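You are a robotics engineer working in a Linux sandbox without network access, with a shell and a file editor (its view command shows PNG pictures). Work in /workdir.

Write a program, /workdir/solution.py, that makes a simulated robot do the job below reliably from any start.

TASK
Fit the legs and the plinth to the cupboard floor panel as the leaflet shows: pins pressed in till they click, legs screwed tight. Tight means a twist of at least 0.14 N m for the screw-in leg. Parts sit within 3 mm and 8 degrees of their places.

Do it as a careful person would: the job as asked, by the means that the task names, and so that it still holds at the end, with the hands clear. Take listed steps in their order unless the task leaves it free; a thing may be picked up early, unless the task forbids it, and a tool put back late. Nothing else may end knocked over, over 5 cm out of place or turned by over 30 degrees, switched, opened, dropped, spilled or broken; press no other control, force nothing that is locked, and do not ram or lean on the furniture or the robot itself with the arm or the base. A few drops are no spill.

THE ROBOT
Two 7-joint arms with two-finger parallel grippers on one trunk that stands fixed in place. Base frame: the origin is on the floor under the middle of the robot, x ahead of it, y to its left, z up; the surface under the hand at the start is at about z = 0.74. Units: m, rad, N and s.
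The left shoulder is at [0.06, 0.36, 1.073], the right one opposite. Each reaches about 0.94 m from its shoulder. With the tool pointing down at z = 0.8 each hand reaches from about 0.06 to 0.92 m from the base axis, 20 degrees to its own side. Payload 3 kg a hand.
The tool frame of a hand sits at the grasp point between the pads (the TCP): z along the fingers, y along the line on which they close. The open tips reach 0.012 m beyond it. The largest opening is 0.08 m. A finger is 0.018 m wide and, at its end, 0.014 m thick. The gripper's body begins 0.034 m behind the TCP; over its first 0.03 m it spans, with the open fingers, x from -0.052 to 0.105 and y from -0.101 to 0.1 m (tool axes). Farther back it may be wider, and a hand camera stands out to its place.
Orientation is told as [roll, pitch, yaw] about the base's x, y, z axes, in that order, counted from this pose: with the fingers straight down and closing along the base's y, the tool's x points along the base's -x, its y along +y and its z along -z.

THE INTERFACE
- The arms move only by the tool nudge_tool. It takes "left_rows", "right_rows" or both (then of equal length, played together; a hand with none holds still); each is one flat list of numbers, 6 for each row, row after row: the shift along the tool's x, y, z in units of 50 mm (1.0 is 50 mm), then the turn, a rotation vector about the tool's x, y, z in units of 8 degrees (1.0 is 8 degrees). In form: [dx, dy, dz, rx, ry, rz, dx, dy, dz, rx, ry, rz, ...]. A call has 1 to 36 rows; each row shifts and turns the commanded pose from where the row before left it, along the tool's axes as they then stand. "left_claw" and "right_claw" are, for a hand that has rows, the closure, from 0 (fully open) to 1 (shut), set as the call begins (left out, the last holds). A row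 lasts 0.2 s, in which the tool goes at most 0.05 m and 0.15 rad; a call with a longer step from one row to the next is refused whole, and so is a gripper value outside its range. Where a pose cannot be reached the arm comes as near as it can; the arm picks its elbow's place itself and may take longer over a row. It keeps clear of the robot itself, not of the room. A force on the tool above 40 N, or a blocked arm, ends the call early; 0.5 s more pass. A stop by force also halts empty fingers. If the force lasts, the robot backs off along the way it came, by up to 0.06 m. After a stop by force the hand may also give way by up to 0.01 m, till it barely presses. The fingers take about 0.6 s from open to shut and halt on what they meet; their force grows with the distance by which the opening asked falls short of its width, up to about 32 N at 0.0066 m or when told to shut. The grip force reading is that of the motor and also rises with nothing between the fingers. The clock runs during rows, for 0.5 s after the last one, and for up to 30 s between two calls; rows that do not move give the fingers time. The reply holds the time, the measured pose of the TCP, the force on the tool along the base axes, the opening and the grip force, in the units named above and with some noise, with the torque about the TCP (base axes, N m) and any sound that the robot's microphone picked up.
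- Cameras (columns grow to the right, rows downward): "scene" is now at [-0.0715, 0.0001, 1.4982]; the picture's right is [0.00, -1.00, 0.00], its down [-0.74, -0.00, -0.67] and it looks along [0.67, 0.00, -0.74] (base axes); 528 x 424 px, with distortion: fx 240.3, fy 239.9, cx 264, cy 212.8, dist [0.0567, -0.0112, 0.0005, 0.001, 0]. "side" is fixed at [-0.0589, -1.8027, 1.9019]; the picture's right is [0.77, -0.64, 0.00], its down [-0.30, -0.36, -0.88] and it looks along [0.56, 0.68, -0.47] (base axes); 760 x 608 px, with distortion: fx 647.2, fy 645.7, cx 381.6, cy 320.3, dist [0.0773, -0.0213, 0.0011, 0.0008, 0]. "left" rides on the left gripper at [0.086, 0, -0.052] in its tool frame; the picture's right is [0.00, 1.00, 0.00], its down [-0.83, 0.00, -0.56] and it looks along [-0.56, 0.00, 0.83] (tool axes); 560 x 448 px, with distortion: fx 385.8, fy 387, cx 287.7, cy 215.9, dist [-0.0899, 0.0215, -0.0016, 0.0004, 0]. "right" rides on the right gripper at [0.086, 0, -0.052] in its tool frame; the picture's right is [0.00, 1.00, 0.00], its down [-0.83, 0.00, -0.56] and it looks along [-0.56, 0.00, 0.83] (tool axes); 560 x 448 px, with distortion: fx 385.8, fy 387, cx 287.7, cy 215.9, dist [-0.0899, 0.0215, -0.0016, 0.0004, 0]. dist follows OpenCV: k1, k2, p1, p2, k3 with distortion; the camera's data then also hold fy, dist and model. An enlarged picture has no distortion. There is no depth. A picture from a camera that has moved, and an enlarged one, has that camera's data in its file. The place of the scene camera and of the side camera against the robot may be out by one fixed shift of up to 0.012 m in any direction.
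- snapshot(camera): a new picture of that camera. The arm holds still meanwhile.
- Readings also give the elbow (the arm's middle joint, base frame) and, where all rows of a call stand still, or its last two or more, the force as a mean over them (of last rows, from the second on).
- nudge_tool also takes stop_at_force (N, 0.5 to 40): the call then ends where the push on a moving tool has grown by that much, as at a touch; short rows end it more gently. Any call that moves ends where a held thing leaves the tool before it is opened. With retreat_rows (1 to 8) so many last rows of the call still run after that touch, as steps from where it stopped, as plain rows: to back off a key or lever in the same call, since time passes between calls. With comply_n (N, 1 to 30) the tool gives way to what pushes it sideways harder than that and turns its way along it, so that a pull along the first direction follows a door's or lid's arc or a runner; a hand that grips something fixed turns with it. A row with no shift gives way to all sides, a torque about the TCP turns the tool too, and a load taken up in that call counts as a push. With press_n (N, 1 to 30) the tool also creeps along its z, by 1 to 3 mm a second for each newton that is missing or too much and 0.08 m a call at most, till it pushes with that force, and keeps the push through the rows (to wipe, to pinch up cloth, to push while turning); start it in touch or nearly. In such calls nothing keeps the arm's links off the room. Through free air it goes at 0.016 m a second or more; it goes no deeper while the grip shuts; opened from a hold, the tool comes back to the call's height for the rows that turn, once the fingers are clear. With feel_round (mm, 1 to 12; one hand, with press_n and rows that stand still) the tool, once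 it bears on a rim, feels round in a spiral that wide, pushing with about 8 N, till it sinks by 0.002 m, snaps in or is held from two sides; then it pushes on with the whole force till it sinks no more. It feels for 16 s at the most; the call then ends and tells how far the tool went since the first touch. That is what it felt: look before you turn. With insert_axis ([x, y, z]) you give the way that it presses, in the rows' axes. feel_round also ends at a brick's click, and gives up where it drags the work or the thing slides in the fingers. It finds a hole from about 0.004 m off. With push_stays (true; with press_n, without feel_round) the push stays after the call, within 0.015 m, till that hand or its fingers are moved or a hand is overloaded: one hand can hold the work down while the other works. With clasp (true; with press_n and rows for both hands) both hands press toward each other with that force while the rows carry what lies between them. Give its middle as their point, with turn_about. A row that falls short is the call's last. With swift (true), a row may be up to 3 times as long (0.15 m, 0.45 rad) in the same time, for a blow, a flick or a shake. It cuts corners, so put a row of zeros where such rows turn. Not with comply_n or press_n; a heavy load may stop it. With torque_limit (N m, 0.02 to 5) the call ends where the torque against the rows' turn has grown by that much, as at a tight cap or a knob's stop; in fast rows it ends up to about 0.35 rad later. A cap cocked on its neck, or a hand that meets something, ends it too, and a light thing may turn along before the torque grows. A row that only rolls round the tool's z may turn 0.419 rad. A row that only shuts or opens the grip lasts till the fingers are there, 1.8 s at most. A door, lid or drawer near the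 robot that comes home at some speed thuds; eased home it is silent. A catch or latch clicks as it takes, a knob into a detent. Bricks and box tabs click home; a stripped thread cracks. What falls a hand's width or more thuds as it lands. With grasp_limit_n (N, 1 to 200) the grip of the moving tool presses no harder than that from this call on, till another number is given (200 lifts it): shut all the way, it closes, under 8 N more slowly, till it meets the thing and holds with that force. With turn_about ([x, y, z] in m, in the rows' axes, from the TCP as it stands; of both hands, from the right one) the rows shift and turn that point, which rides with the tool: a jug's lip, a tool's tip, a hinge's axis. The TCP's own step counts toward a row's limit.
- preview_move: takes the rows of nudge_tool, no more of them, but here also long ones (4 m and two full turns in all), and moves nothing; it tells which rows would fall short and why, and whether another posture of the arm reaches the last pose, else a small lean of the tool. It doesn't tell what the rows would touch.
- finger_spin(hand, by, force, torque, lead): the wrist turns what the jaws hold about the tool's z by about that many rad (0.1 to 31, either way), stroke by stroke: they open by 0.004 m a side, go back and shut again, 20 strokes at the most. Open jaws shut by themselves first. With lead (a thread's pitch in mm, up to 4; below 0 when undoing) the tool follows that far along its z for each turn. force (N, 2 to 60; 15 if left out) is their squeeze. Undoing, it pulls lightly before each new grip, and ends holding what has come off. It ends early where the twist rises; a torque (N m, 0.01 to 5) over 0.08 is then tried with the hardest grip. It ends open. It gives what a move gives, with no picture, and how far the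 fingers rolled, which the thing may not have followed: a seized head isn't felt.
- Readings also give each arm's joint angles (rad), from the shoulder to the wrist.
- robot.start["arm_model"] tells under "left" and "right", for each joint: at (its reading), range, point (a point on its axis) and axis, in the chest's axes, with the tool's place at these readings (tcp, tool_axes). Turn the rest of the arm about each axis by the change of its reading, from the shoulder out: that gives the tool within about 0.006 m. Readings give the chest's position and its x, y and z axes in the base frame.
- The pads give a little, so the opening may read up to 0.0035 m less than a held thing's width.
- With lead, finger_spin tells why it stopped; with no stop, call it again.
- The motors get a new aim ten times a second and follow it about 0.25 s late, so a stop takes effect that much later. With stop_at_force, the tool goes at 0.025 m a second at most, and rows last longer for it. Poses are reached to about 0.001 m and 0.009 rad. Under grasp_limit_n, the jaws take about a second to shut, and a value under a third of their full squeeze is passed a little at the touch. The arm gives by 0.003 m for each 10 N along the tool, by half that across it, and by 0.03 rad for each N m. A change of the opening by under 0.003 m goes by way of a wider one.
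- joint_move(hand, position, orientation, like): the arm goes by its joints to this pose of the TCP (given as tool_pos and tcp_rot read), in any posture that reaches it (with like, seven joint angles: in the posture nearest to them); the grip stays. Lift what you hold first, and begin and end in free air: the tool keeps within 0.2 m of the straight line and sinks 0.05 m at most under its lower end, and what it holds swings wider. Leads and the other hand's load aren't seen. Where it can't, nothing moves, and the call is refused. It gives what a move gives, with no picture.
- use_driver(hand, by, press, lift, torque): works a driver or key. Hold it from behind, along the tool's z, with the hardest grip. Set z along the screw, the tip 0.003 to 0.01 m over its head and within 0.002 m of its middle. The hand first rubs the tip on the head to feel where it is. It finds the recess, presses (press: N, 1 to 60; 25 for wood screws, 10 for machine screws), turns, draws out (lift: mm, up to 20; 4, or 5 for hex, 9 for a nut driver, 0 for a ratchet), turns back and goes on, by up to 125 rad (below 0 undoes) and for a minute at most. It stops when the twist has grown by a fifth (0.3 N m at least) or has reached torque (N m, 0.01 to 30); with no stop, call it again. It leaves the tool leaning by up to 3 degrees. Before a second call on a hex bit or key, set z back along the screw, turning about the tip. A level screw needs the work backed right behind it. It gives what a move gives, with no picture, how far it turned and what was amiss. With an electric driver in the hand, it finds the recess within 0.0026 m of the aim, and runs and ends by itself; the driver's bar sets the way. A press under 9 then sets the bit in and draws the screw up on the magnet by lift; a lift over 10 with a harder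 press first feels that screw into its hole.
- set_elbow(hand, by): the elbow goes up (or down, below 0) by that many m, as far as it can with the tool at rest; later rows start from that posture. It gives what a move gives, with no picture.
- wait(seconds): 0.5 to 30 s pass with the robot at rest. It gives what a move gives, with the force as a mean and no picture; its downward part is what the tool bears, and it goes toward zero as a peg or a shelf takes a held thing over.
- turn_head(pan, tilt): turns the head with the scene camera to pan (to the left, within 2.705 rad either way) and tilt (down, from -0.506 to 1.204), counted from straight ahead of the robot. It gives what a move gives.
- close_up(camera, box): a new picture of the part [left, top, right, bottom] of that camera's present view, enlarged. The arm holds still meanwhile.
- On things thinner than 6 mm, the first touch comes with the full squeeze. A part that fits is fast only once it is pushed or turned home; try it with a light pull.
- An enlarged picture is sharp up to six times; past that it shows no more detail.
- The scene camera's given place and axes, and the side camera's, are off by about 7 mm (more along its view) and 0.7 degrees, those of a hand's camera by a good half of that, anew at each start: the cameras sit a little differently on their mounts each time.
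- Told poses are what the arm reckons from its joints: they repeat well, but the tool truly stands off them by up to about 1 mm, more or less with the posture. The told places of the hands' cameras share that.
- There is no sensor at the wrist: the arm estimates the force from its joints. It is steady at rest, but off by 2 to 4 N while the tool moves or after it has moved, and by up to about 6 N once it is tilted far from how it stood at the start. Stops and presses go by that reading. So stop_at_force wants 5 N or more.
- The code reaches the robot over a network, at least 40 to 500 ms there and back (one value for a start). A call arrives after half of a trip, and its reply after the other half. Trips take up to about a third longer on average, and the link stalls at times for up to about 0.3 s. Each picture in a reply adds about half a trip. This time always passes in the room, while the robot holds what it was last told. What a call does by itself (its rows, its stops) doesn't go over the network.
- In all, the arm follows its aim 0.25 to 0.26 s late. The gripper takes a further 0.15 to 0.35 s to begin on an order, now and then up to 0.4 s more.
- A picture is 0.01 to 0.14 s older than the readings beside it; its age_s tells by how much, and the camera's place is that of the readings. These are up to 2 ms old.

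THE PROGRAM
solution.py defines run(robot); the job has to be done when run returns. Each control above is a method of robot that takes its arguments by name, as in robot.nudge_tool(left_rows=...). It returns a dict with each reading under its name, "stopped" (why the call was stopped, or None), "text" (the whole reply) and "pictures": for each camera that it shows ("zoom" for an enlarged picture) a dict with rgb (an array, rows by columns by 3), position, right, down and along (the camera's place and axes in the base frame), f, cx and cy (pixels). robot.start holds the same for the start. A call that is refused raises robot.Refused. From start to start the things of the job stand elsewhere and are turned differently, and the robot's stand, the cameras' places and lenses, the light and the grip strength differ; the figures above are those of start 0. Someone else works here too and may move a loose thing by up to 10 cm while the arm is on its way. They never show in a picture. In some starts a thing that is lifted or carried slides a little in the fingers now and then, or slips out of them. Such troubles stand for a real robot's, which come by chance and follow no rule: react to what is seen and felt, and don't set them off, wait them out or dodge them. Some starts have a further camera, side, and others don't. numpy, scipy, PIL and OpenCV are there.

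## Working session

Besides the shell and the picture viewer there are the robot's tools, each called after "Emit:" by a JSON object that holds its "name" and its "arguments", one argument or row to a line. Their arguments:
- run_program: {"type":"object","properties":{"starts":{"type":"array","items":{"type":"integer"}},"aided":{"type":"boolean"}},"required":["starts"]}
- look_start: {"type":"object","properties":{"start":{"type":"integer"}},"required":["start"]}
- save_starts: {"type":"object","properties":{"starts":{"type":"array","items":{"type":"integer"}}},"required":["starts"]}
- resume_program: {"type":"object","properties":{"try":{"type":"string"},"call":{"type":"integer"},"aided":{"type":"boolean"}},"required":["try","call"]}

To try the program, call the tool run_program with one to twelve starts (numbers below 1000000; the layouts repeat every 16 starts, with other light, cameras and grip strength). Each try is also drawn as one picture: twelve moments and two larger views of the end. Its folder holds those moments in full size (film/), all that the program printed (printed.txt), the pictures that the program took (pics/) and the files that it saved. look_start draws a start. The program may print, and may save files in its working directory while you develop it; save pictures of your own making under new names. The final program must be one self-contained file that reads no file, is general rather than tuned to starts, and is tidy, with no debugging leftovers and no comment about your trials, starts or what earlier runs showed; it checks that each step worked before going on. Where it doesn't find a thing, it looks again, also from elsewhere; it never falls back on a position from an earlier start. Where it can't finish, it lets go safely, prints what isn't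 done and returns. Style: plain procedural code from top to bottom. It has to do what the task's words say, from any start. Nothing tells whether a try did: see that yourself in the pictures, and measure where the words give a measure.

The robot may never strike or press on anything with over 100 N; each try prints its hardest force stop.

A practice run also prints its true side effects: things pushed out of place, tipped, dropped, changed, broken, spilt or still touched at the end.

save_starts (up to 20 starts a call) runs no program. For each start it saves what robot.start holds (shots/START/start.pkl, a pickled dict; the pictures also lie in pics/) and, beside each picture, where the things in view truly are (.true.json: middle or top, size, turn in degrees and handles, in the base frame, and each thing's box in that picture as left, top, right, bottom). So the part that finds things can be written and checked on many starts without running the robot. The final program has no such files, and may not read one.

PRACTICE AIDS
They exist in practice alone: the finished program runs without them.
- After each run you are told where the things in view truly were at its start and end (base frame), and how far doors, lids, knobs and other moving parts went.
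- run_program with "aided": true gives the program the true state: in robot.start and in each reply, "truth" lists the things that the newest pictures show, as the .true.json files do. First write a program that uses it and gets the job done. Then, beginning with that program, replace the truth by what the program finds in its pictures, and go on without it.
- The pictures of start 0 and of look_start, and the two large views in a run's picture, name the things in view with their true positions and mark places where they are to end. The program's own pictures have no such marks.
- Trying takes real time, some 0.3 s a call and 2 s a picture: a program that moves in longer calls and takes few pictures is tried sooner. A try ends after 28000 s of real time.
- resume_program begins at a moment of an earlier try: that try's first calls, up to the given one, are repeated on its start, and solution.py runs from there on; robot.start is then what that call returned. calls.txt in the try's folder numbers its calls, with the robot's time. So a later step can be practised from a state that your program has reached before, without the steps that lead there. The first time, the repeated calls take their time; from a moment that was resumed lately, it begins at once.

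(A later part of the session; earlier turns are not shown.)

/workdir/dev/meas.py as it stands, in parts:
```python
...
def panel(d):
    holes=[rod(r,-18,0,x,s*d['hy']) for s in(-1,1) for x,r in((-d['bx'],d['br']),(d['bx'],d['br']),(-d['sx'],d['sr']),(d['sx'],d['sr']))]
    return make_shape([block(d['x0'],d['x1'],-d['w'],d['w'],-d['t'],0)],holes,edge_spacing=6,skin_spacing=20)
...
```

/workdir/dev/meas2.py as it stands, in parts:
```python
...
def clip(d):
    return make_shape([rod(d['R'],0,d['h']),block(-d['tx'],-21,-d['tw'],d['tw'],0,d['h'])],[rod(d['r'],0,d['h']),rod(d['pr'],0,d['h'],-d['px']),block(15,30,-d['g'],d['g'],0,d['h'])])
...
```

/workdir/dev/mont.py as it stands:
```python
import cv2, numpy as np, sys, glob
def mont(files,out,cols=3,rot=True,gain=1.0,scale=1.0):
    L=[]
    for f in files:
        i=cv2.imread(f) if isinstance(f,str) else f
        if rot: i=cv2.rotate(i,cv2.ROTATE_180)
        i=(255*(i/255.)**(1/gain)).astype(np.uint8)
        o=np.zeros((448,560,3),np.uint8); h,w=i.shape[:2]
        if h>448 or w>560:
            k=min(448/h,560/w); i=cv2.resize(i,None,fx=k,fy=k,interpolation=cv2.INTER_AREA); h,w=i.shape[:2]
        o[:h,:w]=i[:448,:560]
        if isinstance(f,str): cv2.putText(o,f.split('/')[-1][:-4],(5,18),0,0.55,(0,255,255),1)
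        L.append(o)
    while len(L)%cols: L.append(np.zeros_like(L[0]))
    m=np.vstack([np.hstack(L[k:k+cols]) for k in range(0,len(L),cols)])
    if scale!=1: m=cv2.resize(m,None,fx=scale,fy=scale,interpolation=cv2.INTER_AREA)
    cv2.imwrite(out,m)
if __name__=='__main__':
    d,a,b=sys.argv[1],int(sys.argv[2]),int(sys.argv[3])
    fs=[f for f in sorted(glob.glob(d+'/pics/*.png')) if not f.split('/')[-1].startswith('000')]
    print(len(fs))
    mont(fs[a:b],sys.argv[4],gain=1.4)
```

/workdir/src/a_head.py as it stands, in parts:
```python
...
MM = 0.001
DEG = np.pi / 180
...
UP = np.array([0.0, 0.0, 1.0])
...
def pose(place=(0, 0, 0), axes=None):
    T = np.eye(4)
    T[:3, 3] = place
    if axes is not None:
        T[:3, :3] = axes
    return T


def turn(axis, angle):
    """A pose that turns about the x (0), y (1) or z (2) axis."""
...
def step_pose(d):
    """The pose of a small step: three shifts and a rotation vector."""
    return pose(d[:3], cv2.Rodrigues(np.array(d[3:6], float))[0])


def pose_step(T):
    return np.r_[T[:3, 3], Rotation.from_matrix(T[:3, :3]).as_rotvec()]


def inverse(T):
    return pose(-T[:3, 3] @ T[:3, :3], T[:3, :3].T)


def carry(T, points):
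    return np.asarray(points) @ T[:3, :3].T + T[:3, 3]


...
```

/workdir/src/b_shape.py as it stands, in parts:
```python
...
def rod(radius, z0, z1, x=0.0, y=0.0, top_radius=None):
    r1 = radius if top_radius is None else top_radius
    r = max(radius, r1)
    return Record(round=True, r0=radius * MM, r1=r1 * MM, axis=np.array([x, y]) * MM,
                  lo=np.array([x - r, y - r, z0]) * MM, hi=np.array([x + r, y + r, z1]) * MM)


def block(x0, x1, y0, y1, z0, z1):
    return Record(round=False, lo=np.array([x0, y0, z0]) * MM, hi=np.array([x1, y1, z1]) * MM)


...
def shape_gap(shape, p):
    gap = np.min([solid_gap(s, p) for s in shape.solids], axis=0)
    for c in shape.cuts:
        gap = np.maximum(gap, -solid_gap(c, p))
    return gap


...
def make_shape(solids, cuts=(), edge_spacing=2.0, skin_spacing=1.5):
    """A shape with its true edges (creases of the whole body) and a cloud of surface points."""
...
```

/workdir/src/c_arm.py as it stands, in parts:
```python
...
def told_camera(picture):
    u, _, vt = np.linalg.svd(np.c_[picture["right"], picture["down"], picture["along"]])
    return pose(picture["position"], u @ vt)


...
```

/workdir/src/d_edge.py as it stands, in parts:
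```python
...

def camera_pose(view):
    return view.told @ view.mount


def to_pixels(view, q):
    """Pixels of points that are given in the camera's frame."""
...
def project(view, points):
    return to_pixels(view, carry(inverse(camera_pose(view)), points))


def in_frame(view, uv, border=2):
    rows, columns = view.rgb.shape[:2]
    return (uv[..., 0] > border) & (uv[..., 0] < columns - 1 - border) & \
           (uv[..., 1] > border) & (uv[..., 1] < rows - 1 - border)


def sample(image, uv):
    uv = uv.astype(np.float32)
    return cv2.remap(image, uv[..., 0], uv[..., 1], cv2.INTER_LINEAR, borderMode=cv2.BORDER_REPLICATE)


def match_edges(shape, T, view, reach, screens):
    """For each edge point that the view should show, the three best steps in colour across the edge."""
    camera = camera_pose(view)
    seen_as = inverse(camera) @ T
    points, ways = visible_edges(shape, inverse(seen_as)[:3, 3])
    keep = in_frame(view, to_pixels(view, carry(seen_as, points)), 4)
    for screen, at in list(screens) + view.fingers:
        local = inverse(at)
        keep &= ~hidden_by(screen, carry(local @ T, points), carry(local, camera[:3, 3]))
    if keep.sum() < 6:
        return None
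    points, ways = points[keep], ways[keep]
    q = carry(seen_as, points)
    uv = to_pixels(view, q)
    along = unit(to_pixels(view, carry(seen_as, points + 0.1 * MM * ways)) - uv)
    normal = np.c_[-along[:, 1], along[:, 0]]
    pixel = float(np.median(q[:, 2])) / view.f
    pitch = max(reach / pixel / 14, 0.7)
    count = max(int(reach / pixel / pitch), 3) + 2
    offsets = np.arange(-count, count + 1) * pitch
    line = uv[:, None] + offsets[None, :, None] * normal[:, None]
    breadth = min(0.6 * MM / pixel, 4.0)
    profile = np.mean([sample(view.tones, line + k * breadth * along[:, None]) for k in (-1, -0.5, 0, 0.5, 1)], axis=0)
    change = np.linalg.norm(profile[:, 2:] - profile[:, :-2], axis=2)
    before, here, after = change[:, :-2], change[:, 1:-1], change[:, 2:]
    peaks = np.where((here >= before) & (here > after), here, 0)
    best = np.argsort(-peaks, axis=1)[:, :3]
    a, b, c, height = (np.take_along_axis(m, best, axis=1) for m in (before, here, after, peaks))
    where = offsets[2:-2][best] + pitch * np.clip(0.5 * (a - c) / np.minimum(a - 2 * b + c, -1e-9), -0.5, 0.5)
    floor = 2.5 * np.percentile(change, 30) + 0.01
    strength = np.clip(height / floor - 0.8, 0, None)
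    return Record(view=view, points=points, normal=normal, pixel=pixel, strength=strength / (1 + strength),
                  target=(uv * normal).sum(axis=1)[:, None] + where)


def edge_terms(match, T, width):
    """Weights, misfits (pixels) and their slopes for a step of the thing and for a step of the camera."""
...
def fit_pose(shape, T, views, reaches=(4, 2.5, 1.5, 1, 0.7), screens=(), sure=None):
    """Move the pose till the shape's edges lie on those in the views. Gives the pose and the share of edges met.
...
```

```bash
cd /workdir && python - <<'E'
s=open('src/d_edge.py').read()
s=s.replace('''def camera_pose(view):
    return view.told @ view.mount


''','')
s=s.replace('camera_pose(view)','view.camera')
s=s.replace('''    change = np.linalg.norm(profile[:, 2:] - profile[:, :-2], axis=2)
    before, here, after = change[:, :-2], change[:, 1:-1], change[:, 2:]
    peaks = np.where((here >= before) & (here > after), here, 0)
    best = np.argsort(-peaks, axis=1)[:, :3]
    a, b, c, height = (np.take_along_axis(m, best, axis=1) for m in (before, here, after, peaks))
    where = offsets[2:-2][best] + pitch * np.clip(0.5 * (a - c) / np.minimum(a - 2 * b + c, -1e-9), -0.5, 0.5)
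    floor = 2.5 * np.percentile(change, 30) + 0.01
    strength = np.clip(height / floor - 0.8, 0, None)
''','''    change = np.linalg.norm(profile[:, 2:] - profile[:, :-2], axis=2) + 1e-3
    contrast = change / (profile[:, 1:-1].mean(axis=2) + 25)
    before, here, after = change[:, :-2], change[:, 1:-1], change[:, 2:]
    peaks = np.where((here >= before) & (here > after), contrast[:, 1:-1], 0)
    best = np.argsort(-peaks, axis=1)[:, :3]
    a, b, c, height = (np.take_along_axis(m, best, axis=1) for m in (before, here, after, peaks))
    where = offsets[2:-2][best] + pitch * np.clip(0.5 * (a - c) / np.minimum(a - 2 * b + c, -1e-9), -0.5, 0.5)
    floor = 2.5 * np.percentile(contrast, 30) + 0.01
    strength = np.clip(height / floor - 0.8, 0, None)
''')
s=s.replace("    camera = view.camera\n    seen_as = inverse(camera) @ T","    seen_as = inverse(view.camera) @ T").replace("carry(local, camera[:3, 3])","carry(local, view.camera[:3, 3])")
s=s.replace("list(screens) + view.fingers","list(screens) + [(view.fingers, view.tool)]")
open('src/d_edge.py','w').write(s)
E
cat > src/e_parts.py <<'E'
# ---------------------------------------------------------------- the parts, the hand and the bench
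# The bench frame lies on the panel's top, in the middle of its holes: x away from the robot, y to its left.

SOCKET_HOLES = [(x, y) for x in (61.4, -61.4) for y in (104.7, -104.7)]
TAB_REACH = 36.9
PANEL_HOLES = [rod(r, -18, 0, x - np.sign(x) * inward, y) for x, y in SOCKET_HOLES
               for r, inward in ((7.5, 0), (3.9, TAB_REACH))]
PANEL = make_shape([block(-127, 103.3, -149.7, 149.7, -18, 0)], PANEL_HOLES, edge_spacing=6, skin_spacing=20)


def finger_blocks(opening):
    """Both fingers in the tool's frame."""
    o = opening / 2 / MM
    return [block(-x, x, *sorted((side * o, side * (o + thick))), z0, z1) for side in (1, -1)
            for x, thick, z0, z1 in ((10, 16, -9, 13), (11, 27, -40, -9))]


E
cat > src/f_view.py <<'E'
# ---------------------------------------------------------------- pictures, the panel and the cameras' true places

def make_view(arm, picture):
    view = Record(arm=arm, rgb=picture["rgb"], f=picture["f"], centre=np.array([picture["cx"], picture["cy"]]),
                  tones=cv2.GaussianBlur(picture["rgb"].astype(np.float32), (0, 0), 0.8), told=told_camera(picture),
                  fingers=Record(solids=finger_blocks(arm.opening), cuts=[]))
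    place_view(view)
    return view


def place_view(view):
    """Set the poses of the view's camera and hand in the bench frame."""
    told = inverse(view.arm.bench) @ view.told
    view.camera, view.tool = told @ view.arm.mount, told @ inverse(view.arm.lens)


def whiteness(view):
    """Near 1 on the brightest wide colourless surface of the picture, near 0 on dark or coloured things."""
    least, most = view.tones.min(axis=2), view.tones.max(axis=2)
    pale = np.clip(least - 1.5 * (most - least), 0, None)
    return np.clip(pale / (0.6 * np.percentile(pale, 92) + 1), 0, 1)


def locate_panel(view, height):
    """The panel's rough pose in a view from above, and how well it fits (1 at best)."""
    cell = 3 * MM
    ticks = np.arange(-110, 111) * cell
    plain = np.stack(np.meshgrid(ticks, ticks, [0.0], indexing="ij"), -1)[:, :, 0]
    corner = np.r_[view.camera[:2, 3], height]
    uv = project(view, plain + corner)
    seen = np.where(in_frame(view, uv), 2 * sample(whiteness(view), uv) - 1, 0).astype(np.float32)
    patch = plain[35:-35, 35:-35]
    best = (0, None)
    for yaw in np.arange(-40, 41, 2) * DEG:
        gap = shape_gap(PANEL, carry(turn(2, -yaw), patch) - 9 * MM * UP)
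        pattern = np.where(gap < 0, 1.0, -1.0) * (abs(gap) < 20 * MM) * (gap > -8.9 * MM)
        score = cv2.filter2D(seen, -1, pattern / abs(pattern).sum(), borderType=cv2.BORDER_CONSTANT)
        at = np.unravel_index(score.argmax(), score.shape)
        if score[at] > best[0]:
            best = (float(score[at]), pose(plain[at] + corner) @ turn(2, yaw))
    return best[::-1]


def calibrate(arm, views):
    """Fit the panel's pose and the camera's place on its mount to views of the panel. Gives the share of edges met."""
    face = Record(**vars(PANEL))
    face.edges, face.ways = (a[PANEL.edges[:, 2] > -0.1 * MM] for a in (PANEL.edges, PANEL.ways))
    masks = [Record(**{**vars(v), "tones": 200 * whiteness(v)[..., None].repeat(3, axis=2)}) for v in views]
    stiffness = np.r_[np.zeros(6), 4 / np.array([4 * MM] * 3 + [0.008] * 3) ** 2]
    for reach in (20, 14, 10, 7, 5, 3, 2, 1.5, 1.5):
        shown = masks if reach > 2 else views
        matches = [m for m in (match_edges(face, np.eye(4), v, reach * MM, []) for v in shown) if m]
        for width in (0.6, 0.45, 0.3):
            normal, right = np.diag(stiffness + 100.0), stiffness * np.r_[np.zeros(6), pose_step(arm.mount)]
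            terms = [edge_terms(m, np.eye(4), width * reach * MM) for m in matches]
            for t in terms:
                slopes = np.c_[t.by_thing, t.by_camera]
                normal += slopes.T * t.weight @ slopes
                right += slopes.T * t.weight @ t.misfit
            change = -np.linalg.solve(normal, right)
            arm.bench, arm.mount = arm.bench @ step_pose(change[:6]), arm.mount @ step_pose(change[6:])
            for v in views + masks:
                place_view(v)
    return float(np.minimum(np.concatenate([t.support for t in terms]) / 0.5, 1).mean()) if matches else 0.0


E
cat > dev/common.py <<'E'
import sys,pickle,glob,json,time,os
import numpy as np, cv2
np.set_printoptions(precision=4,suppress=True,linewidth=200)
sys.path.insert(0,'/workdir/dev')
from mont import mont
def load(names=None):
    g={}
    fs=sorted(glob.glob('/workdir/src/*.py')) if names is None else [f'/workdir/src/{n}.py' for n in names]
    src=''.join(open(f).read() for f in fs)
    open('/tmp/sol_all.py','w').write(src)
    exec(compile(src,'/tmp/sol_all.py','exec'),g)
    return g
SURVEYS=list(range(14))
def survey(g,s,cal=True):
    """arms and views of a recorded survey"""
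    d=pickle.load(open(glob.glob(f'/workdir/runs/00[89]_start{s}/survey.pkl')[0],'rb'))
    st=pickle.load(open(f'/workdir/shots/{s}/start.pkl','rb'))
    arms={h:g['make_arm'](g['Record'](start=st),h) for h in ('left','right')}
    if cal:
        c=pickle.load(open('/workdir/dev/cals.pkl','rb'))[s]
        for h in arms:
            for k,v in c[h].items(): setattr(arms[h],k,v)
    views=[]
    for e in d['log']:
        v=g['make_view'](arms[e['hand']],e['pic']);v.tag=e['tag'];v.truth=e['truth'];views.append(v)
    return arms,views
E
cat > dev/t_cal.py <<'E'
from common import *
g=load();globals().update(g)
out={}
for s in SURVEYS:
    arms,views=survey(g,s,False);out[s]={}
    for h,a in arms.items():
        t0=time.time()
        vs=[v for v in views if v.arm is a]
        T,q=locate_panel(vs[0],0.758)
        a.bench=T
        for v in vs: place_view(v)
        q2=calibrate(a,vs[:5])
        res=[]
        for v in vs: place_view(v)
        for v in vs[:5]:
            F,q3=fit_pose(PANEL,np.eye(4),[v],reaches=(1.5,1.5));res.append(np.linalg.norm(F[:2,3])*1000)
        print(s,h[0],'%.2f %.2f'%(q,q2),np.round(pose_step(inverse(T)@a.bench)[[0,1,5]]*1000),np.round(pose_step(a.bench)*1000,1),np.round(pose_step(a.mount)*1000,1),np.round(res,1),'%.1fs'%(time.time()-t0))
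        out[s][h]=dict(bench=a.bench,mount=a.mount)
pickle.dump(out,open('/workdir/dev/cals.pkl','wb'))
E
cd dev && python t_cal.py
```

```text
0 l 0.52 0.39 [-4. -3. -8.] [588.2  28.8 769.2  14.2  23.8  -8.2] [-6.5  3.4  0.7 -4.9 12.5 14.3] [0.5 0.3 1.  0.4 0.3] 0.6s
0 r 0.49 0.54 [-3.  2.  5.] [592.   29.9 762.1  -8.   26.7   4.7] [-0.7  5.9 -5.5  7.3  5.3 -7.2] [0.1 0.5 0.6 0.2 0.4] 0.6s
1 l 0.47 0.39 [ 2. -5. 10.] [638.6 -24.3 765.4   3.   -1.8  10.3] [ 1.5  3.1  3.1 -2.6  6.9 -9. ] [2.  0.7 2.6 0.4 0.7] 0.6s
1 r 0.37 0.42 [-11.  -3.   5.] [638.8 -22.3 760.7   0.2  -1.6   5.4] [ 1.8  0.7 20.4 -1.5  3.1 -1.9] [2.9 0.9 0.6 1.1 0.2] 0.6s
2 l 0.48 0.39 [-0. -4.  5.] [588.3  28.  771.8  -0.2   0.1   4.5] [ 1.5  9.   2.3 -3.7  4.8 -3.2] [0.9 1.  0.3 1.1 1.2] 0.6s
2 r 0.49 0.84 [0. 2. 1.] [591.7  30.2 758.5  -0.8  -0.6   0.7] [ 0.3 -0.7 -1.5 -7.4 -1.7  3.9] [0.1 0.1 0.3 0.4 0.3] 0.6s
3 l 0.43 0.43 [-0. -0. 22.] [637.1 -20.1 761.9  17.7  -7.1 -13. ] [-5.2  0.1 11.6 -8.1 19.6 16.3] [3.8 0.9 1.  0.6 0.8] 0.6s
3 r 0.54 0.42 [-8.  2. -6.] [636.9 -23.  761.5  -0.7   4.2  -6.4] [ 4.   3.6  7.8 -6.1 -1.   1. ] [3.  1.3 0.5 1.3 1. ] 0.6s
4 l 0.40 0.43 [  0.  -2. -11.] [588.4 -71.4 765.9  24.9 -14.5 -10.5] [-3.9  2.6  7.1  0.1 18.4 13.9] [3.  1.2 0.4 0.7 1.1] 0.6s
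4 r 0.63 0.41 [-6. -1.  4.] [588.1 -69.2 767.7   0.5  -2.    3.5] [ 3.4  4.9  0.2 -0.3 -0.5 -3.2] [1.  0.8 1.2 1.1 0.1] 0.6s
5 l 0.35 0.41 [ 3. -2. 11.] [639.8  24.6 773.4   4.    7.6  11. ] [-1.8  5.3  7.4 -0.2 24.8 -4.8] [0.7 0.5 1.6 1.2 0.4] 0.6s
5 r 0.40 0.43 [ -4.  -1. -12.] [637.3  27.7 763.3  -3.5   2.  -11.6] [ 1.8  5.2 11.  -5.1 -3.7 10.9] [0.6 0.5 1.1 0.7 1.5] 0.6s
6 l 0.43 0.45 [ 0. -3.  3.] [588.8 125.2 768.8   7.3   8.5   3.5] [-4.7  3.8  0.3  0.5 13.3  2.2] [1.1 0.6 1.2 0.8 0.3] 0.6s
6 r 0.32 0.24 [-7. -2. 18.] [586.2  89.9 772.1 104.1  -7.6  17.6] [ 3.9  7.5 14.  12.9 -8.2 -5.5] [0.7 0.4 2.3 1.1 4.2] 0.6s
7 l 0.41 0.38 [-2. -2.  4.] [589.2 -18.1 766.    5.7  22.7   4.2] [ 0.   8.4 11.1 -1.8 10.7 11.1] [1.1 0.4 1.1 0.9 1.3] 0.6s
7 r 0.44 0.45 [-5.  4.  9.] [587.6 -15.6 761.1   1.6  -0.2   9.5] [ 0.3  2.2  9.1  2.2  2.4 -7.5] [2.6 1.  0.4 0.8 1.1] 0.6s
8 l 0.45 0.46 [-2. -2. -8.] [537.  -66.6 766.9   5.4   0.9  -8.5] [0.3 7.5 9.9 3.  3.9 9.5] [0.7 0.1 0.7 0.1 0.3] 0.6s
8 r 0.48 0.46 [-0.  3.  3.] [536.5 -66.3 773.2   1.8   4.6   2.5] [-2.4  6.6  6.1 -2.5  1.3 -1.9] [1.6 1.2 0.8 0.1 0.5] 0.6s
9 l 0.51 0.38 [ 3.  3. -2.] [639.5 125.6 765.   14.4  11.1  -1.7] [-6.9  0.8  6.9  9.1 25.6 13.7] [1.3 1.3 2.4 1.6 0.4] 0.6s
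9 r 0.28 0.25 [ -9. -15.  -5.] [639.1  85.1 766.3 162.1  25.   29.5] [ 3.7  6.3 18.9 19.2  0.5  2. ] [0.7 0.3 0.2 0.8 4. ] 0.6s
10 l 0.52 0.45 [ 2. -3. -5.] [638.3 -15.9 762.2   4.7  -5.   -5.2] [ 2.5  6.2  3.1 -1.2  2.6  8.9] [1.9 1.1 1.1 0.6 1.4] 0.6s
10 r 0.52 0.44 [-10.   4.  -1.] [637.4 -15.4 762.2   2.7  -3.8  -0.8] [ 1.8 -1.9  8.4 -6.8  7.7 -1.1] [0.7 2.7 0.5 0.2 1.4] 0.6s
11 l 0.48 0.43 [ 1. -1.  1.] [588.9 126.5 768.9   5.   11.9   0.6] [-1.8  5.9  3.6  8.3 10.1  4.2] [0.6 0.7 0.5 0.9 1.2] 0.6s
11 r 0.33 0.29 [-4. -6. 11.] [588.9  85.4 751.1  -8.   22.1  11.4] [ 0.7  5.  19.3 17.7 -2.8 -8.8] [1.4 0.4 0.6 0.9 0.3] 0.6s
12 l 0.47 0.43 [-6. -6. -4.] [687.7  25.8 758.   -3.5   2.2  -3.8] [-3.2  3.4  6.4  1.3  2.   1.6] [3.5 2.1 1.2 1.1 0.2] 0.6s
12 r 0.42 0.42 [ -2.   0. -15.] [688.4  32.1 763.3   1.8  -0.5 -15.2] [ 2.3 -2.4  4.9 -1.7 -6.9  6.3] [2.5 1.3 1.1 1.9 1. ] 0.6s
13 l 0.43 0.44 [-7. -5. -3.] [587.3 -65.7 765.5   6.6   0.6  -3.2] [-3.1  8.5  6.4 -3.3  3.1 11.9] [1.1 0.7 1.3 0.5 0. ] 0.6s
13 r 0.51 0.44 [-3.  6. -0.] [588.6 -66.4 757.7   0.4   0.5  -0.2] [-3.4 -0.7 13.1 -5.3  6.7  2.7] [1.8 0.6 0.8 0.8 1. ] 0.6s
```

```bash
cd /workdir/dev && cat >> common.py <<'E'
def overlay(g,v,items,k=1,gain=1.3):
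    im=(255*(v.rgb[...,::-1]/255.)**(1/gain)).astype(np.uint8)
    im=cv2.resize(im,None,fx=k,fy=k,interpolation=cv2.INTER_CUBIC)
    for n,(shape,T) in enumerate(items):
        p,w=g['visible_edges'](shape,(g['inverse'](T)@v.camera)[:3,3])
        uv=(g['project'](v,g['carry'](T,p))+0.5)*k-0.5
        for u in uv:
            if 0<=u[0]<im.shape[1]-1 and 0<=u[1]<im.shape[0]-1: im[int(round(u[1])),int(round(u[0]))]=[(0,0,255),(0,255,255),(255,0,255),(255,255,0)][n%4]
    return im
E
python - <<'E'
from common import *
g=load();globals().update(g)
arms,views=survey(g,2)
vs=[v for v in views if v.arm.hand=='right'][:3]+[v for v in views if v.arm.hand=='left'][:3]
ims=[overlay(g,v,[(PANEL,np.eye(4))]) for v in vs]+[(255*whiteness(v)[...,None].repeat(3,2)).astype(np.uint8) for v in vs[3:]]
mont(ims,'../v/a.png',cols=3,rot=False)
E
```

```text
(no output)
```

View /workdir/v/a.png

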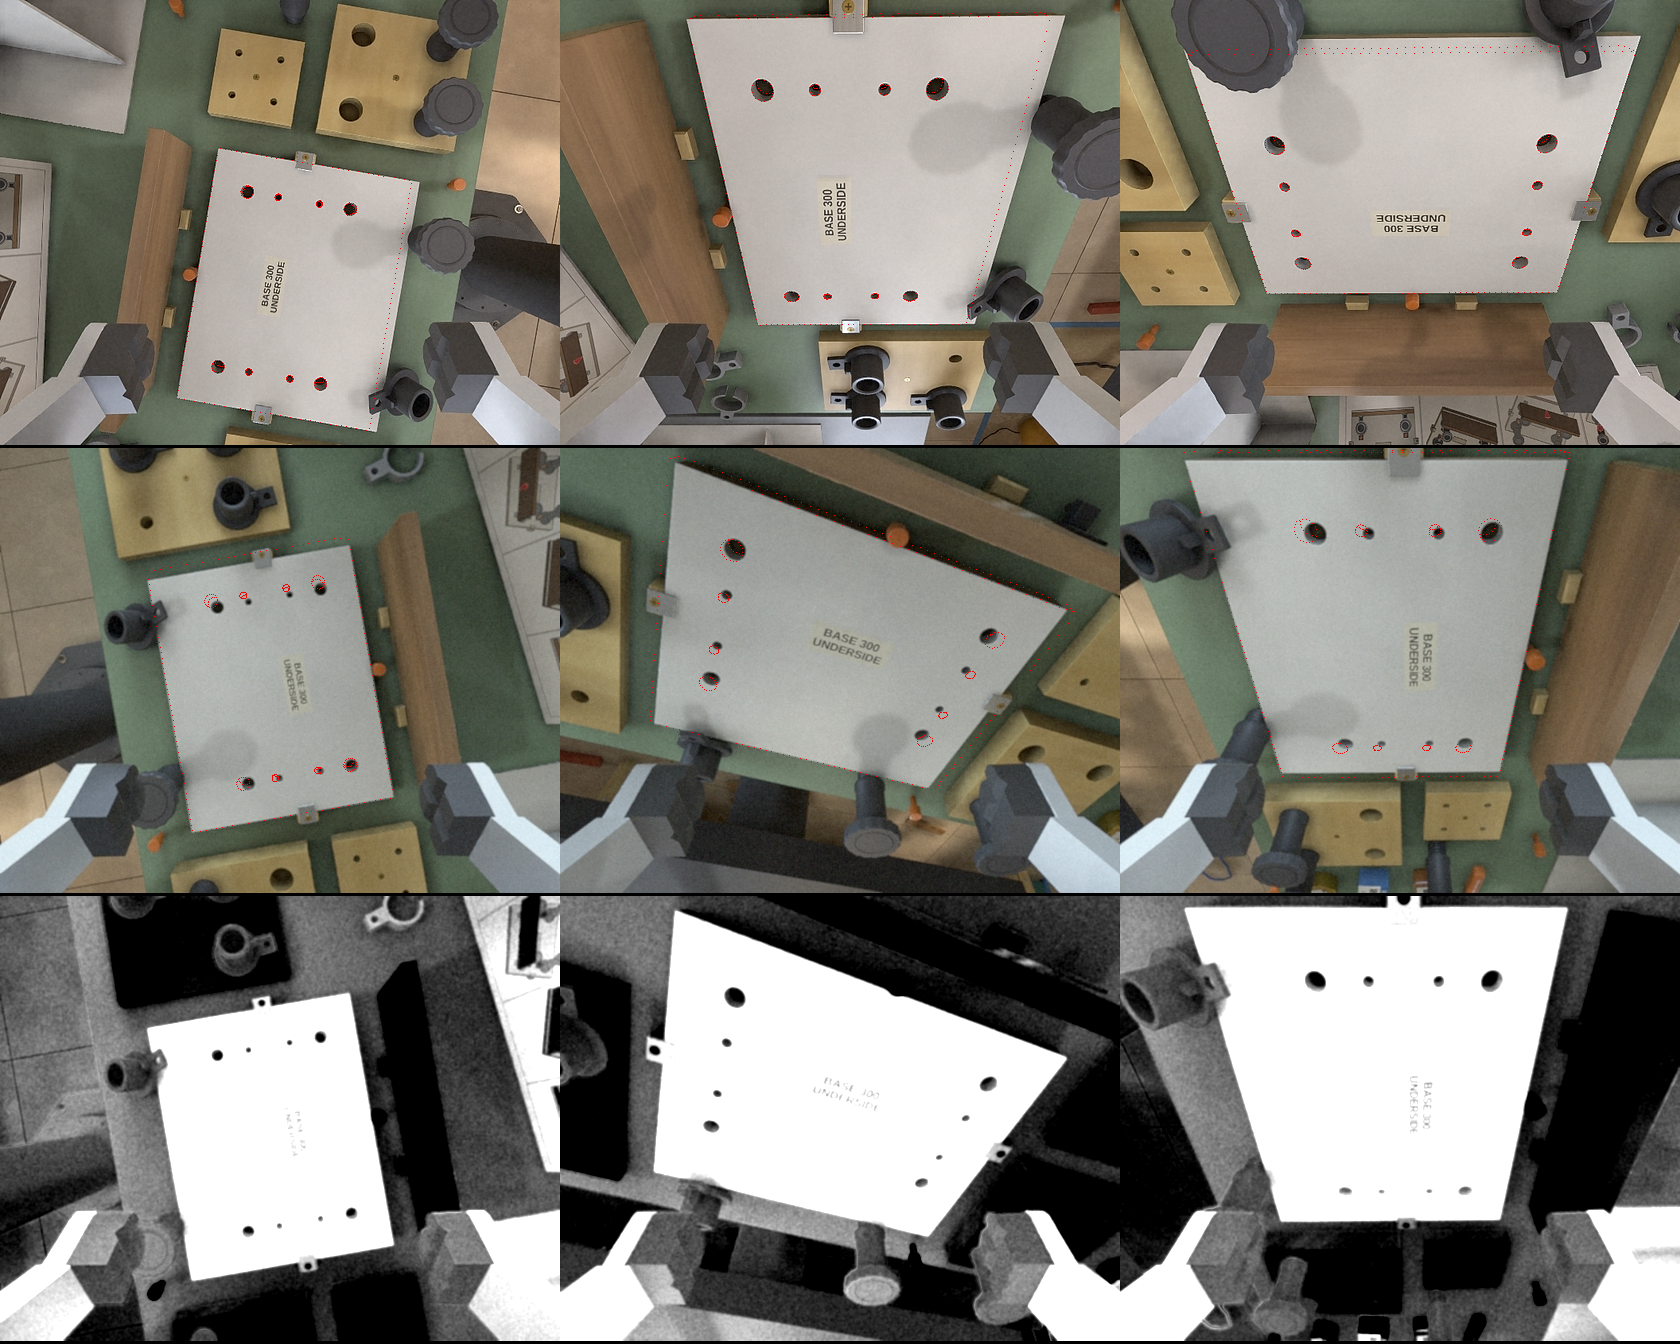

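```bash
cd /workdir && sed -i 's/block(-127, 103.3, -149.7, 149.7, -18, 0)/block(-136.5, 103.5, -150, 150, -18, 0)/' src/e_parts.py && python - <<'E'
s=open('src/f_view.py').read()
s=s.replace('''    face = Record(**vars(PANEL))
    face.edges, face.ways = (a[PANEL.edges[:, 2] > -0.1 * MM] for a in (PANEL.edges, PANEL.ways))
''','''    outline, face = make_shape(PANEL.solids, edge_spacing=4, skin_spacing=20), Record(**vars(PANEL))
    for shape in (outline, face):
        shape.edges, shape.ways = (a[shape.edges[:, 2] > -0.1 * MM] for a in (shape.edges, shape.ways))
''')
s=s.replace('''        shown = masks if reach > 2 else views
        matches = [m for m in (match_edges(face, np.eye(4), v, reach * MM, []) for v in shown) if m]
''','''        shape, shown = (outline, masks) if reach > 2 else (face, views)
        matches = [m for m in (match_edges(shape, np.eye(4), v, reach * MM, []) for v in shown) if m]
''')
s=s.replace("for reach in (20, 14, 10, 7, 5, 3, 2, 1.5, 1.5):","for reach in (30, 20, 14, 10, 7, 5, 3, 2, 1.5, 1.5):")
s=s.replace('''        gap = shape_gap(PANEL, carry(turn(2, -yaw), patch) - 9 * MM * UP)
        pattern = np.where(gap < 0, 1.0, -1.0) * (abs(gap) < 20 * MM) * (gap > -8.9 * MM)
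''','''        flat = carry(turn(2, -yaw), patch)[..., :2]
        gap = np.maximum(PANEL.lo[:2] - flat, flat - PANEL.hi[:2]).max(axis=-1)
        pattern = np.where(gap < 0, 1.0, -1.0) * (gap < 18 * MM) * np.where(gap > -18 * MM, 1, 0.2)
''')
open('src/f_view.py','w').write(s)
E
cd dev && python t_cal.py
```

```text
0 l 0.72 0.44 [ 1. -5. -1.] [593.6  27.3 758.6  15.4   6.7  -0.8] [-0.2  5.6  3.2  7.9 -1.5 -2.7] [2.6 0.7 2.6 3.3 0.3] 0.5s
0 r 0.72 0.49 [-2.  2.  3.] [592.8  29.6 758.7 -21.9 -13.    2.9] [-0.6 -0.6 -0.8 -5.3  4.5 -3.1] [0.6 1.8 1.  1.8 1.3] 0.5s
1 l 0.67 0.50 [ 5. -2. 19.] [644.6 -21.2 758.9   3.9   9.2  19.1] [-1.2  5.6 -2.7 11.1 12.2 -9.8] [0.8 3.1 3.6 0.3 3.2] 0.5s
1 r 0.64 0.87 [-7.  3. 14.] [642.6 -19.4 756.3  -0.3  -3.1  14.4] [ 0.7 -0.9 12.1  1.   6.  -8.5] [0.2 0.3 0.9 0.3 0.2] 0.5s
2 l 0.70 0.34 [ 4. -5. 11.] [595.8  26.7 757.8   0.7  20.6  10.7] [ 1.8  1.2  7.2 -7.9  4.3 -6.6] [3.5 0.4 3.4 3.8 1.7] 0.5s
2 r 0.69 0.95 [1. 2. 1.] [591.7  30.2 758.3  -0.6  -1.6   0.6] [ 0.5 -0.7 -1.9 -7.3 -2.3  3.8] [0.2 0.2 0.  0.4 0.3] 0.5s
3 l 0.67 0.69 [ 4.  0. 42.] [641.7 -19.6 759.    0.8   5.8   7. ] [ -0.2  -0.5   4.3  -3.9   5.7 -11.8] [0.2 1.1 1.  0.3 0.7] 0.4s
3 r 0.74 0.96 [-5.  4. -1.] [640.7 -20.7 756.6   0.3   1.4  -0.9] [ 2.9  1.6 -0.3 -4.6  2.5 -1.6] [0.1 0.2 0.4 0.  0.1] 0.4s
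4 l 0.61 0.91 [ 4. -1. -2.] [592.4 -70.1 758.7   0.7  -2.7  -1.9] [ 2.1 -1.5  3.1  2.3  0.8 -5.3] [0.1 0.6 0.4 0.2 0. ] 0.4s
4 r 0.77 0.89 [-5. -2. 11.] [592.1 -70.2 757.    0.4  -3.1  10.6] [ 1.8 -0.9 -3.4 -0.9  4.9 -8.9] [0.3 0.3 0.4 0.7 0.7] 0.4s
5 l 0.60 0.91 [ 5.  3. 28.] [642.4  29.1 759.   -0.5  -3.   -6.8] [ 5.3 -4.   6.2 -0.7  2.3  7.9] [0.1 0.2 0.1 0.2 0.1] 0.4s
5 r 0.62 0.91 [-0.  6. -2.] [640.8  31.1 758.8  -1.7   0.3  -1.8] [ 2.2  4.   3.  -1.2 -4.8  5.2] [0.2 0.3 0.  0.2 0.4] 0.4s
6 l 0.64 0.86 [0. 5. 5.] [591.7 129.9 759.1   0.6  -0.5   4.7] [-1.8 -2.8 -5.  -0.6  4.1 -1.4] [0.5 0.1 0.2 0.2 0. ] 0.5s
6 r 0.47 0.86 [-3.  2.  2.] [591.  129.8 757.8   0.6  -0.9   2. ] [ 1.7 -0.8  2.8 -4.7  0.3  4.1] [0.6 0.1 0.1 0.4 0.6] 0.5s
7 l 0.65 0.76 [-0. -3. -0.] [590.6 -19.1 759.    0.8   2.7  -0.4] [ 2.5 -0.   2.8 -9.4  0.1 10.3] [0.1 0.2 0.2 0.2 0.1] 0.5s
7 r 0.65 0.88 [-1. -1.  1.] [591.5 -20.  757.8  -0.6   0.8   1.4] [ 1.8  0.1 -0.5  2.  -2.2 -2.1] [0.1 0.1 0.2 0.3 0.3] 0.5s
8 l 0.66 0.85 [ 2. -6.  1.] [541.  -70.8 759.2  -1.1   1.4   1.1] [ 2.4  2.   5.2 -1.   0.9 -3.6] [0.1 0.2 0.1 0.2 0.2] 0.5s
8 r 0.71 0.96 [3. 3. 1.] [540.2 -69.9 758.6  -2.2   1.8   1.2] [-2.7 -0.5  6.   1.   1.3 -1.5] [0.  0.  0.1 0.1 0.1] 0.5s
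9 l 0.70 0.85 [5. 7. 0.] [641.9 130.1 758.4  -0.4  -0.4   0.3] [-1.3 -5.2 -0.9  7.3  9.2  3. ] [0.3 0.1 0.3 0.2 0.2] 0.5s
9 r 0.45 0.92 [-6. -0. -0.] [641.2 129.7 758.8   0.9  -0.7  -0.5] [ 1.2 -4.   4.4 -6.6 11.3 -0.7] [0.6 0.1 0.1 0.2 0.3] 0.5s
10 l 0.69 0.87 [ 3. -7. -4.] [642.2 -20.2 759.5   0.6  -2.2  -4.2] [ 4.3  3.8 -6.6 -3.4 -1.6  4.7] [0.3 0.  0.4 0.1 0.1] 0.5s
10 r 0.73 0.55 [ -4.   1. -18.] [643.5 -18.6 759.4  -7.5  16.1 -17.9] [ 5.9 -0.1  0.9  0.2 -3.2  6.5] [1.  2.8 0.8 3.3 3.8] 0.5s
11 l 0.69 0.84 [3. 3. 3.] [591.3 131.  759.4   2.   -0.4   2.5] [ 0.7 -1.7 -2.8  5.8  1.4  1.2] [0.  0.1 0.2 0.4 0.5] 0.5s
11 r 0.50 0.93 [-1.  7.  4.] [591.9 131.3 757.9   0.2  -0.7   4.4] [-1.4  3.3  0.3 -0.8  1.1 -2.9] [0.5 0.2 0.3 0.1 0.4] 0.5s
12 l 0.68 0.97 [ -2.  -3. -10.] [691.2  29.1 756.5  -0.5  -1.  -10.1] [-0.6  2.5 -5.1  1.8 -6.4  8.2] [0.2 0.3 0.2 0.1 0.2] 0.5s
12 r 0.62 0.96 [ 2. -2. -3.] [692.5  29.9 759.   -1.2  -1.   -2.7] [ 0.8 -5.4 -3.7 -3.3 -2.8 -6.5] [0.2 0.2 0.2 0.  0.2] 0.5s
13 l 0.65 0.87 [-3. -9. -2.] [591.1 -69.2 759.6   1.5   1.3  -1.7] [-1.   5.4 -0.8 -3.  -2.6  4.7] [0.2 0.1 0.2 0.2 0.2] 0.4s
13 r 0.70 0.89 [1. 2. 1.] [592.3 -70.8 757.4  -1.5  -1.1   1.3] [-5.  -0.5  0.9 -3.9 10.5  0.7] [0.2 0.3 0.1 0.1 0.1] 0.5s
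```

```bash
cd /workdir && python - <<'E'
s=open('src/f_view.py').read()
i=s.index('def whiteness');j=s.index('def locate_panel')
s=s[:i]+'''def white_mask(view):
    """The bright colourless surfaces of a picture."""
    least, most = view.tones.min(axis=2), view.tones.max(axis=2)
    pale = cv2.GaussianBlur(np.clip(least - 1.5 * (most - least), 0, None), (0, 0), 1)
    mask = (pale > 0.5 * np.percentile(pale, 92)).astype(np.float32)
    return cv2.morphologyEx(mask, cv2.MORPH_OPEN, np.ones((7, 7)))


'''+s[j:]
s=s.replace('whiteness(view), uv','white_mask(view), uv')
s=s.replace('''    masks = [Record(**{**vars(v), "tones": 200 * whiteness(v)[..., None].repeat(3, axis=2)}) for v in views]
''','''    masks = [Record(**{**vars(v), "tones": cv2.blur(np.dstack([200 * white_mask(v)] * 3), (3, 3))}) for v in views]
''')
open('src/f_view.py','w').write(s)
E
cd dev && sed -i 's/q2=calibrate(a,vs\[:5\])/q2=calibrate(a,vs)/; s/for v in vs\[:5\]:/for v in vs:/' t_cal.py && python t_cal.py
```

```text
0 l 0.95 0.95 [-1. -2. -1.] [591.4  30.4 758.5   0.7  -1.   -0.6] [-1.2  0.1 -1.4 -1.8  0.4  0.1] [0.3 0.1 0.3 0.1 0.2 0.1 2.5 0.7] 0.6s
0 r 0.95 0.74 [-2.  3. -0.] [592.3  30.  757.9   1.3   0.2  -0.4] [-1.   1.7 -4.2 -1.5  5.6 -3.4] [0.4 0.3 0.2 0.6 0.2 0.6 1.7 0.2] 0.6s
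1 l 0.86 0.78 [ 3. -1. -1.] [642.2 -20.1 758.5  -0.1  -2.8  -1.4] [ 3.1  2.2 -4.9  6.2  0.9  5.7] [0.3 0.3 0.5 0.2 0.1 0.7 2.4 0.4] 0.6s
1 r 0.83 0.81 [ -4.  -3. -33.] [642.8 -19.6 756.9   1.3  -2.8   1.6] [ 1.9 -0.4 11.4  1.4  1.9  3.4] [0.9 0.3 1.1 0.5 0.2 0.5 0.9 0.5] 0.6s
2 l 0.91 0.82 [ 4. -5.  0.] [592.3  30.2 758.9  -1.7  -0.9   0.1] [ 2.4  2.5  0.5 -1.9  1.9  1.1] [0.3 0.1 0.2 0.1 0.1 0.1 1.8 0.1] 0.6s
2 r 0.93 0.95 [ 1.  2. -0.] [591.8  30.2 758.3  -0.7  -1.4  -0.5] [ 0.8 -0.8 -1.9 -7.4 -3.2  4.8] [0.2 0.2 0.1 0.4 0.4 0.5 0.6 0.8] 0.6s
3 l 0.89 0.96 [ 4. -3.  1.] [641.2 -19.4 758.9  -0.2   1.7   0.6] [ 0.6 -1.5  3.9 -5.5  3.1 -7.2] [0.2 0.3 0.2 0.2 0.2 0.1 2.6 0.6] 0.6s
3 r 0.94 0.96 [-5.  1. -2.] [640.8 -20.7 757.3   0.2   2.   -1.7] [ 3.   2.2 -0.8 -3.9  2.  -0.7] [0.1 0.2 0.3 0.1 0.2 0.4 1.6 0.4] 0.6s
4 l 0.77 0.87 [ 4. -0. -4.] [592.4 -69.9 758.9  -0.1  -2.4  -4.1] [ 2.  -1.6  3.   2.   0.8 -2.9] [0.5 0.7 0.3 0.4 0.3 0.9 2.1 0.6] 0.6s
4 r 0.88 0.88 [-5. -2.  0.] [592.3 -70.2 757.    1.5  -2.2   0.3] [ 3.4 -0.7 -3.6 -0.4 -0.2  0.3] [0.7 0.2 0.3 0.7 0.8 0.5 2.1 0.1] 0.6s
5 l 0.83 0.90 [ 6. -0. -2.] [642.3  29.1 760.1  -0.7  -3.   -2.1] [ 4.9 -3.1  5.2  0.3  3.6  3.9] [0.4 0.2 0.1 0.2 0.1 0.5 0.5 0.7] 0.6s
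5 r 0.84 0.90 [-0. -0. -0.] [640.9  31.1 758.7  -2.    0.7  -0.1] [ 2.3  4.   3.1 -0.9 -5.5  3.8] [0.2 0.3 0.1 0.2 0.3 0.9 3.  0.7] 0.6s
6 l 0.86 0.86 [0. 5. 1.] [591.7 129.9 759.1   0.2  -0.4   0.9] [-1.1 -3.  -5.  -1.   2.2  1.8] [0.5 0.1 0.2 0.2 0.  0.2 2.3 1.1] 0.6s
6 r 0.61 0.84 [ 0.  2. -0.] [591.  129.7 757.8   1.6  -0.9  -0.4] [ 1.7 -0.7  2.8 -4.6  0.4  6.5] [0.9 0.1 0.  0.4 0.6 0.7 3.  0.4] 0.6s
7 l 0.86 0.76 [  2.  -6. -35.] [590.7 -19.1 758.9   0.5   3.    0.2] [ 2.3 -0.2  2.9 -9.8  0.6 10.1] [0.1 0.2 0.2 0.2 0.1 0.2 1.9 0.9] 0.6s
7 r 0.90 0.90 [-1. -1. -1.] [591.5 -20.  757.9  -0.1   0.7  -1.3] [ 1.9  0.2 -0.6  2.2 -2.2  0.5] [0.2 0.1 0.2 0.3 0.3 0.2 0.3 0.1] 0.7s
8 l 0.75 0.86 [ 5. -6.  0.] [541.  -70.8 759.3  -0.8   1.3   0.4] [ 2.3  2.2  5.1 -0.6  1.1 -2.8] [0.1 0.2 0.1 0.2 0.2 0.  2.2 0.4] 0.6s
8 r 0.87 0.96 [ 3. -0. -1.] [540.2 -69.9 758.4  -2.3   1.4  -0.7] [-2.6 -0.7  6.2  1.1  0.6  0.4] [0.1 0.  0.1 0.1 0.1 0.2 0.3 0.4] 0.6s
9 l 0.92 0.83 [5. 7. 1.] [642.  130.2 758.8  -1.1   0.2   0.5] [-1.3 -4.8 -1.3  7.5  9.   2.7] [0.4 0.1 0.3 0.2 0.1 0.1 1.7 0.7] 0.6s
9 r 0.57 0.92 [-6. -0. -0.] [641.2 129.7 758.7   1.   -0.1  -0.1] [ 1.4 -3.9  4.4 -6.1 10.7 -1. ] [0.6 0.1 0.1 0.2 0.4 0.5 1.9 0.2] 0.6s
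10 l 0.81 0.86 [ 3. -7. -2.] [642.2 -20.1 759.7  -0.5  -1.8  -1.6] [ 4.3  3.8 -6.7 -3.9 -1.5  2.2] [0.3 0.1 0.5 0.1 0.1 0.2 1.9 0.3] 0.6s
10 r 0.91 0.92 [-6. -0.  1.] [641.5 -20.  758.3   0.2  -1.9   1.1] [ 1.9 -4.7 -0.5 -7.8  8.  -3.6] [0.2 0.2 0.2 0.1 0.4 0.4 0.4 0.6] 0.6s
11 l 0.92 0.80 [3. 6. 2.] [591.4 131.1 758.9   1.1   0.2   1.5] [ 0.9 -2.4 -2.3  4.7  0.7  2.1] [0.2 0.2 0.3 0.4 0.4 0.5 3.5 0.4] 0.6s
11 r 0.66 0.93 [-1.  7.  3.] [591.9 131.3 757.4   1.1  -0.8   3. ] [-2.1  3.   0.7 -1.   2.9 -1. ] [0.3 0.2 0.4 0.  0.3 0.6 2.7 0.6] 0.6s
12 l 0.87 0.95 [-2. -3. -4.] [691.2  29.2 758.3  -1.5  -0.9  -3.7] [-0.9  3.6 -6.6  2.2 -5.2  2.6] [0.4 0.2 0.3 0.2 0.  0.5 2.  0.2] 0.6s
12 r 0.80 0.96 [ 2. -2. -1.] [692.6  29.8 758.2  -0.1   0.2  -1.1] [ 0.9 -5.6 -3.2 -2.8 -3.2 -7.8] [0.4 0.2 0.3 0.2 0.1 0.7 2.8 0.2] 0.6s
13 l 0.81 0.86 [-3. -9. -1.] [591.1 -69.3 759.9   1.1   1.6  -1.3] [-0.9  5.7 -1.  -3.  -2.8  4.2] [0.1 0.1 0.2 0.1 0.3 0.2 1.7 1. ] 0.6s
13 r 0.89 0.89 [ 1. -1.  0.] [592.4 -70.8 757.7  -1.1  -0.7   0.2] [-4.6 -0.   0.6 -3.   9.3  1.5] [0.3 0.3 0.  0.2 0.2 0.5 2.6 0.3] 0.6s
```

```bash
cd /workdir/dev && cat > ortho.py <<'E'
from common import *
g=load();globals().update(g)
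z=float(sys.argv[1])*MM
xs=np.arange(520,-280,-1)*MM;ys=np.arange(620,-620,-1)*MM
P=np.stack(list(np.meshgrid(xs,ys,indexing='ij'))+[np.full((len(xs),len(ys)),z)],-1)
st=[]
for s in (3,5,8,12,10,6):
    arms,views=survey(g,s)
    for v in views:
        if v.tag.startswith('cal'): continue
        uv=project(v,P);ok=in_frame(v,uv)&~((uv[...,1]>310)&(abs(uv[...,0]-285)>110))
        im=sample(v.rgb,uv).astype(np.float16)*(170/np.percentile(v.rgb,90));im[~ok]=np.nan;st.append(im[::1,::1].astype(np.float16))
out=np.zeros(P.shape,np.uint8)
for r in range(0,len(xs),50):
    out[r:r+50]=np.clip(np.nan_to_num(np.nanmedian(np.array([a[r:r+50] for a in st],np.float32),axis=0)),0,255)
out=cv2.resize(out[...,::-1],None,fx=1.5,fy=1.5)
for x in range(-250,520,50):
    r=int((520-x)*1.5);out[r,::6]=(0,0,255);cv2.putText(out,str(x),(2,r-2),0,0.45,(0,255,255),1)
for y in range(-600,620,50):
    c=int((620-y)*1.5);out[::6,c]=(0,0,255);cv2.putText(out,str(y),(c-12,12),0,0.45,(0,255,255),1)
cv2.imwrite('../v/a.png',out)
E
python -W ignore ortho.py -18
```

```text
(no output)
```

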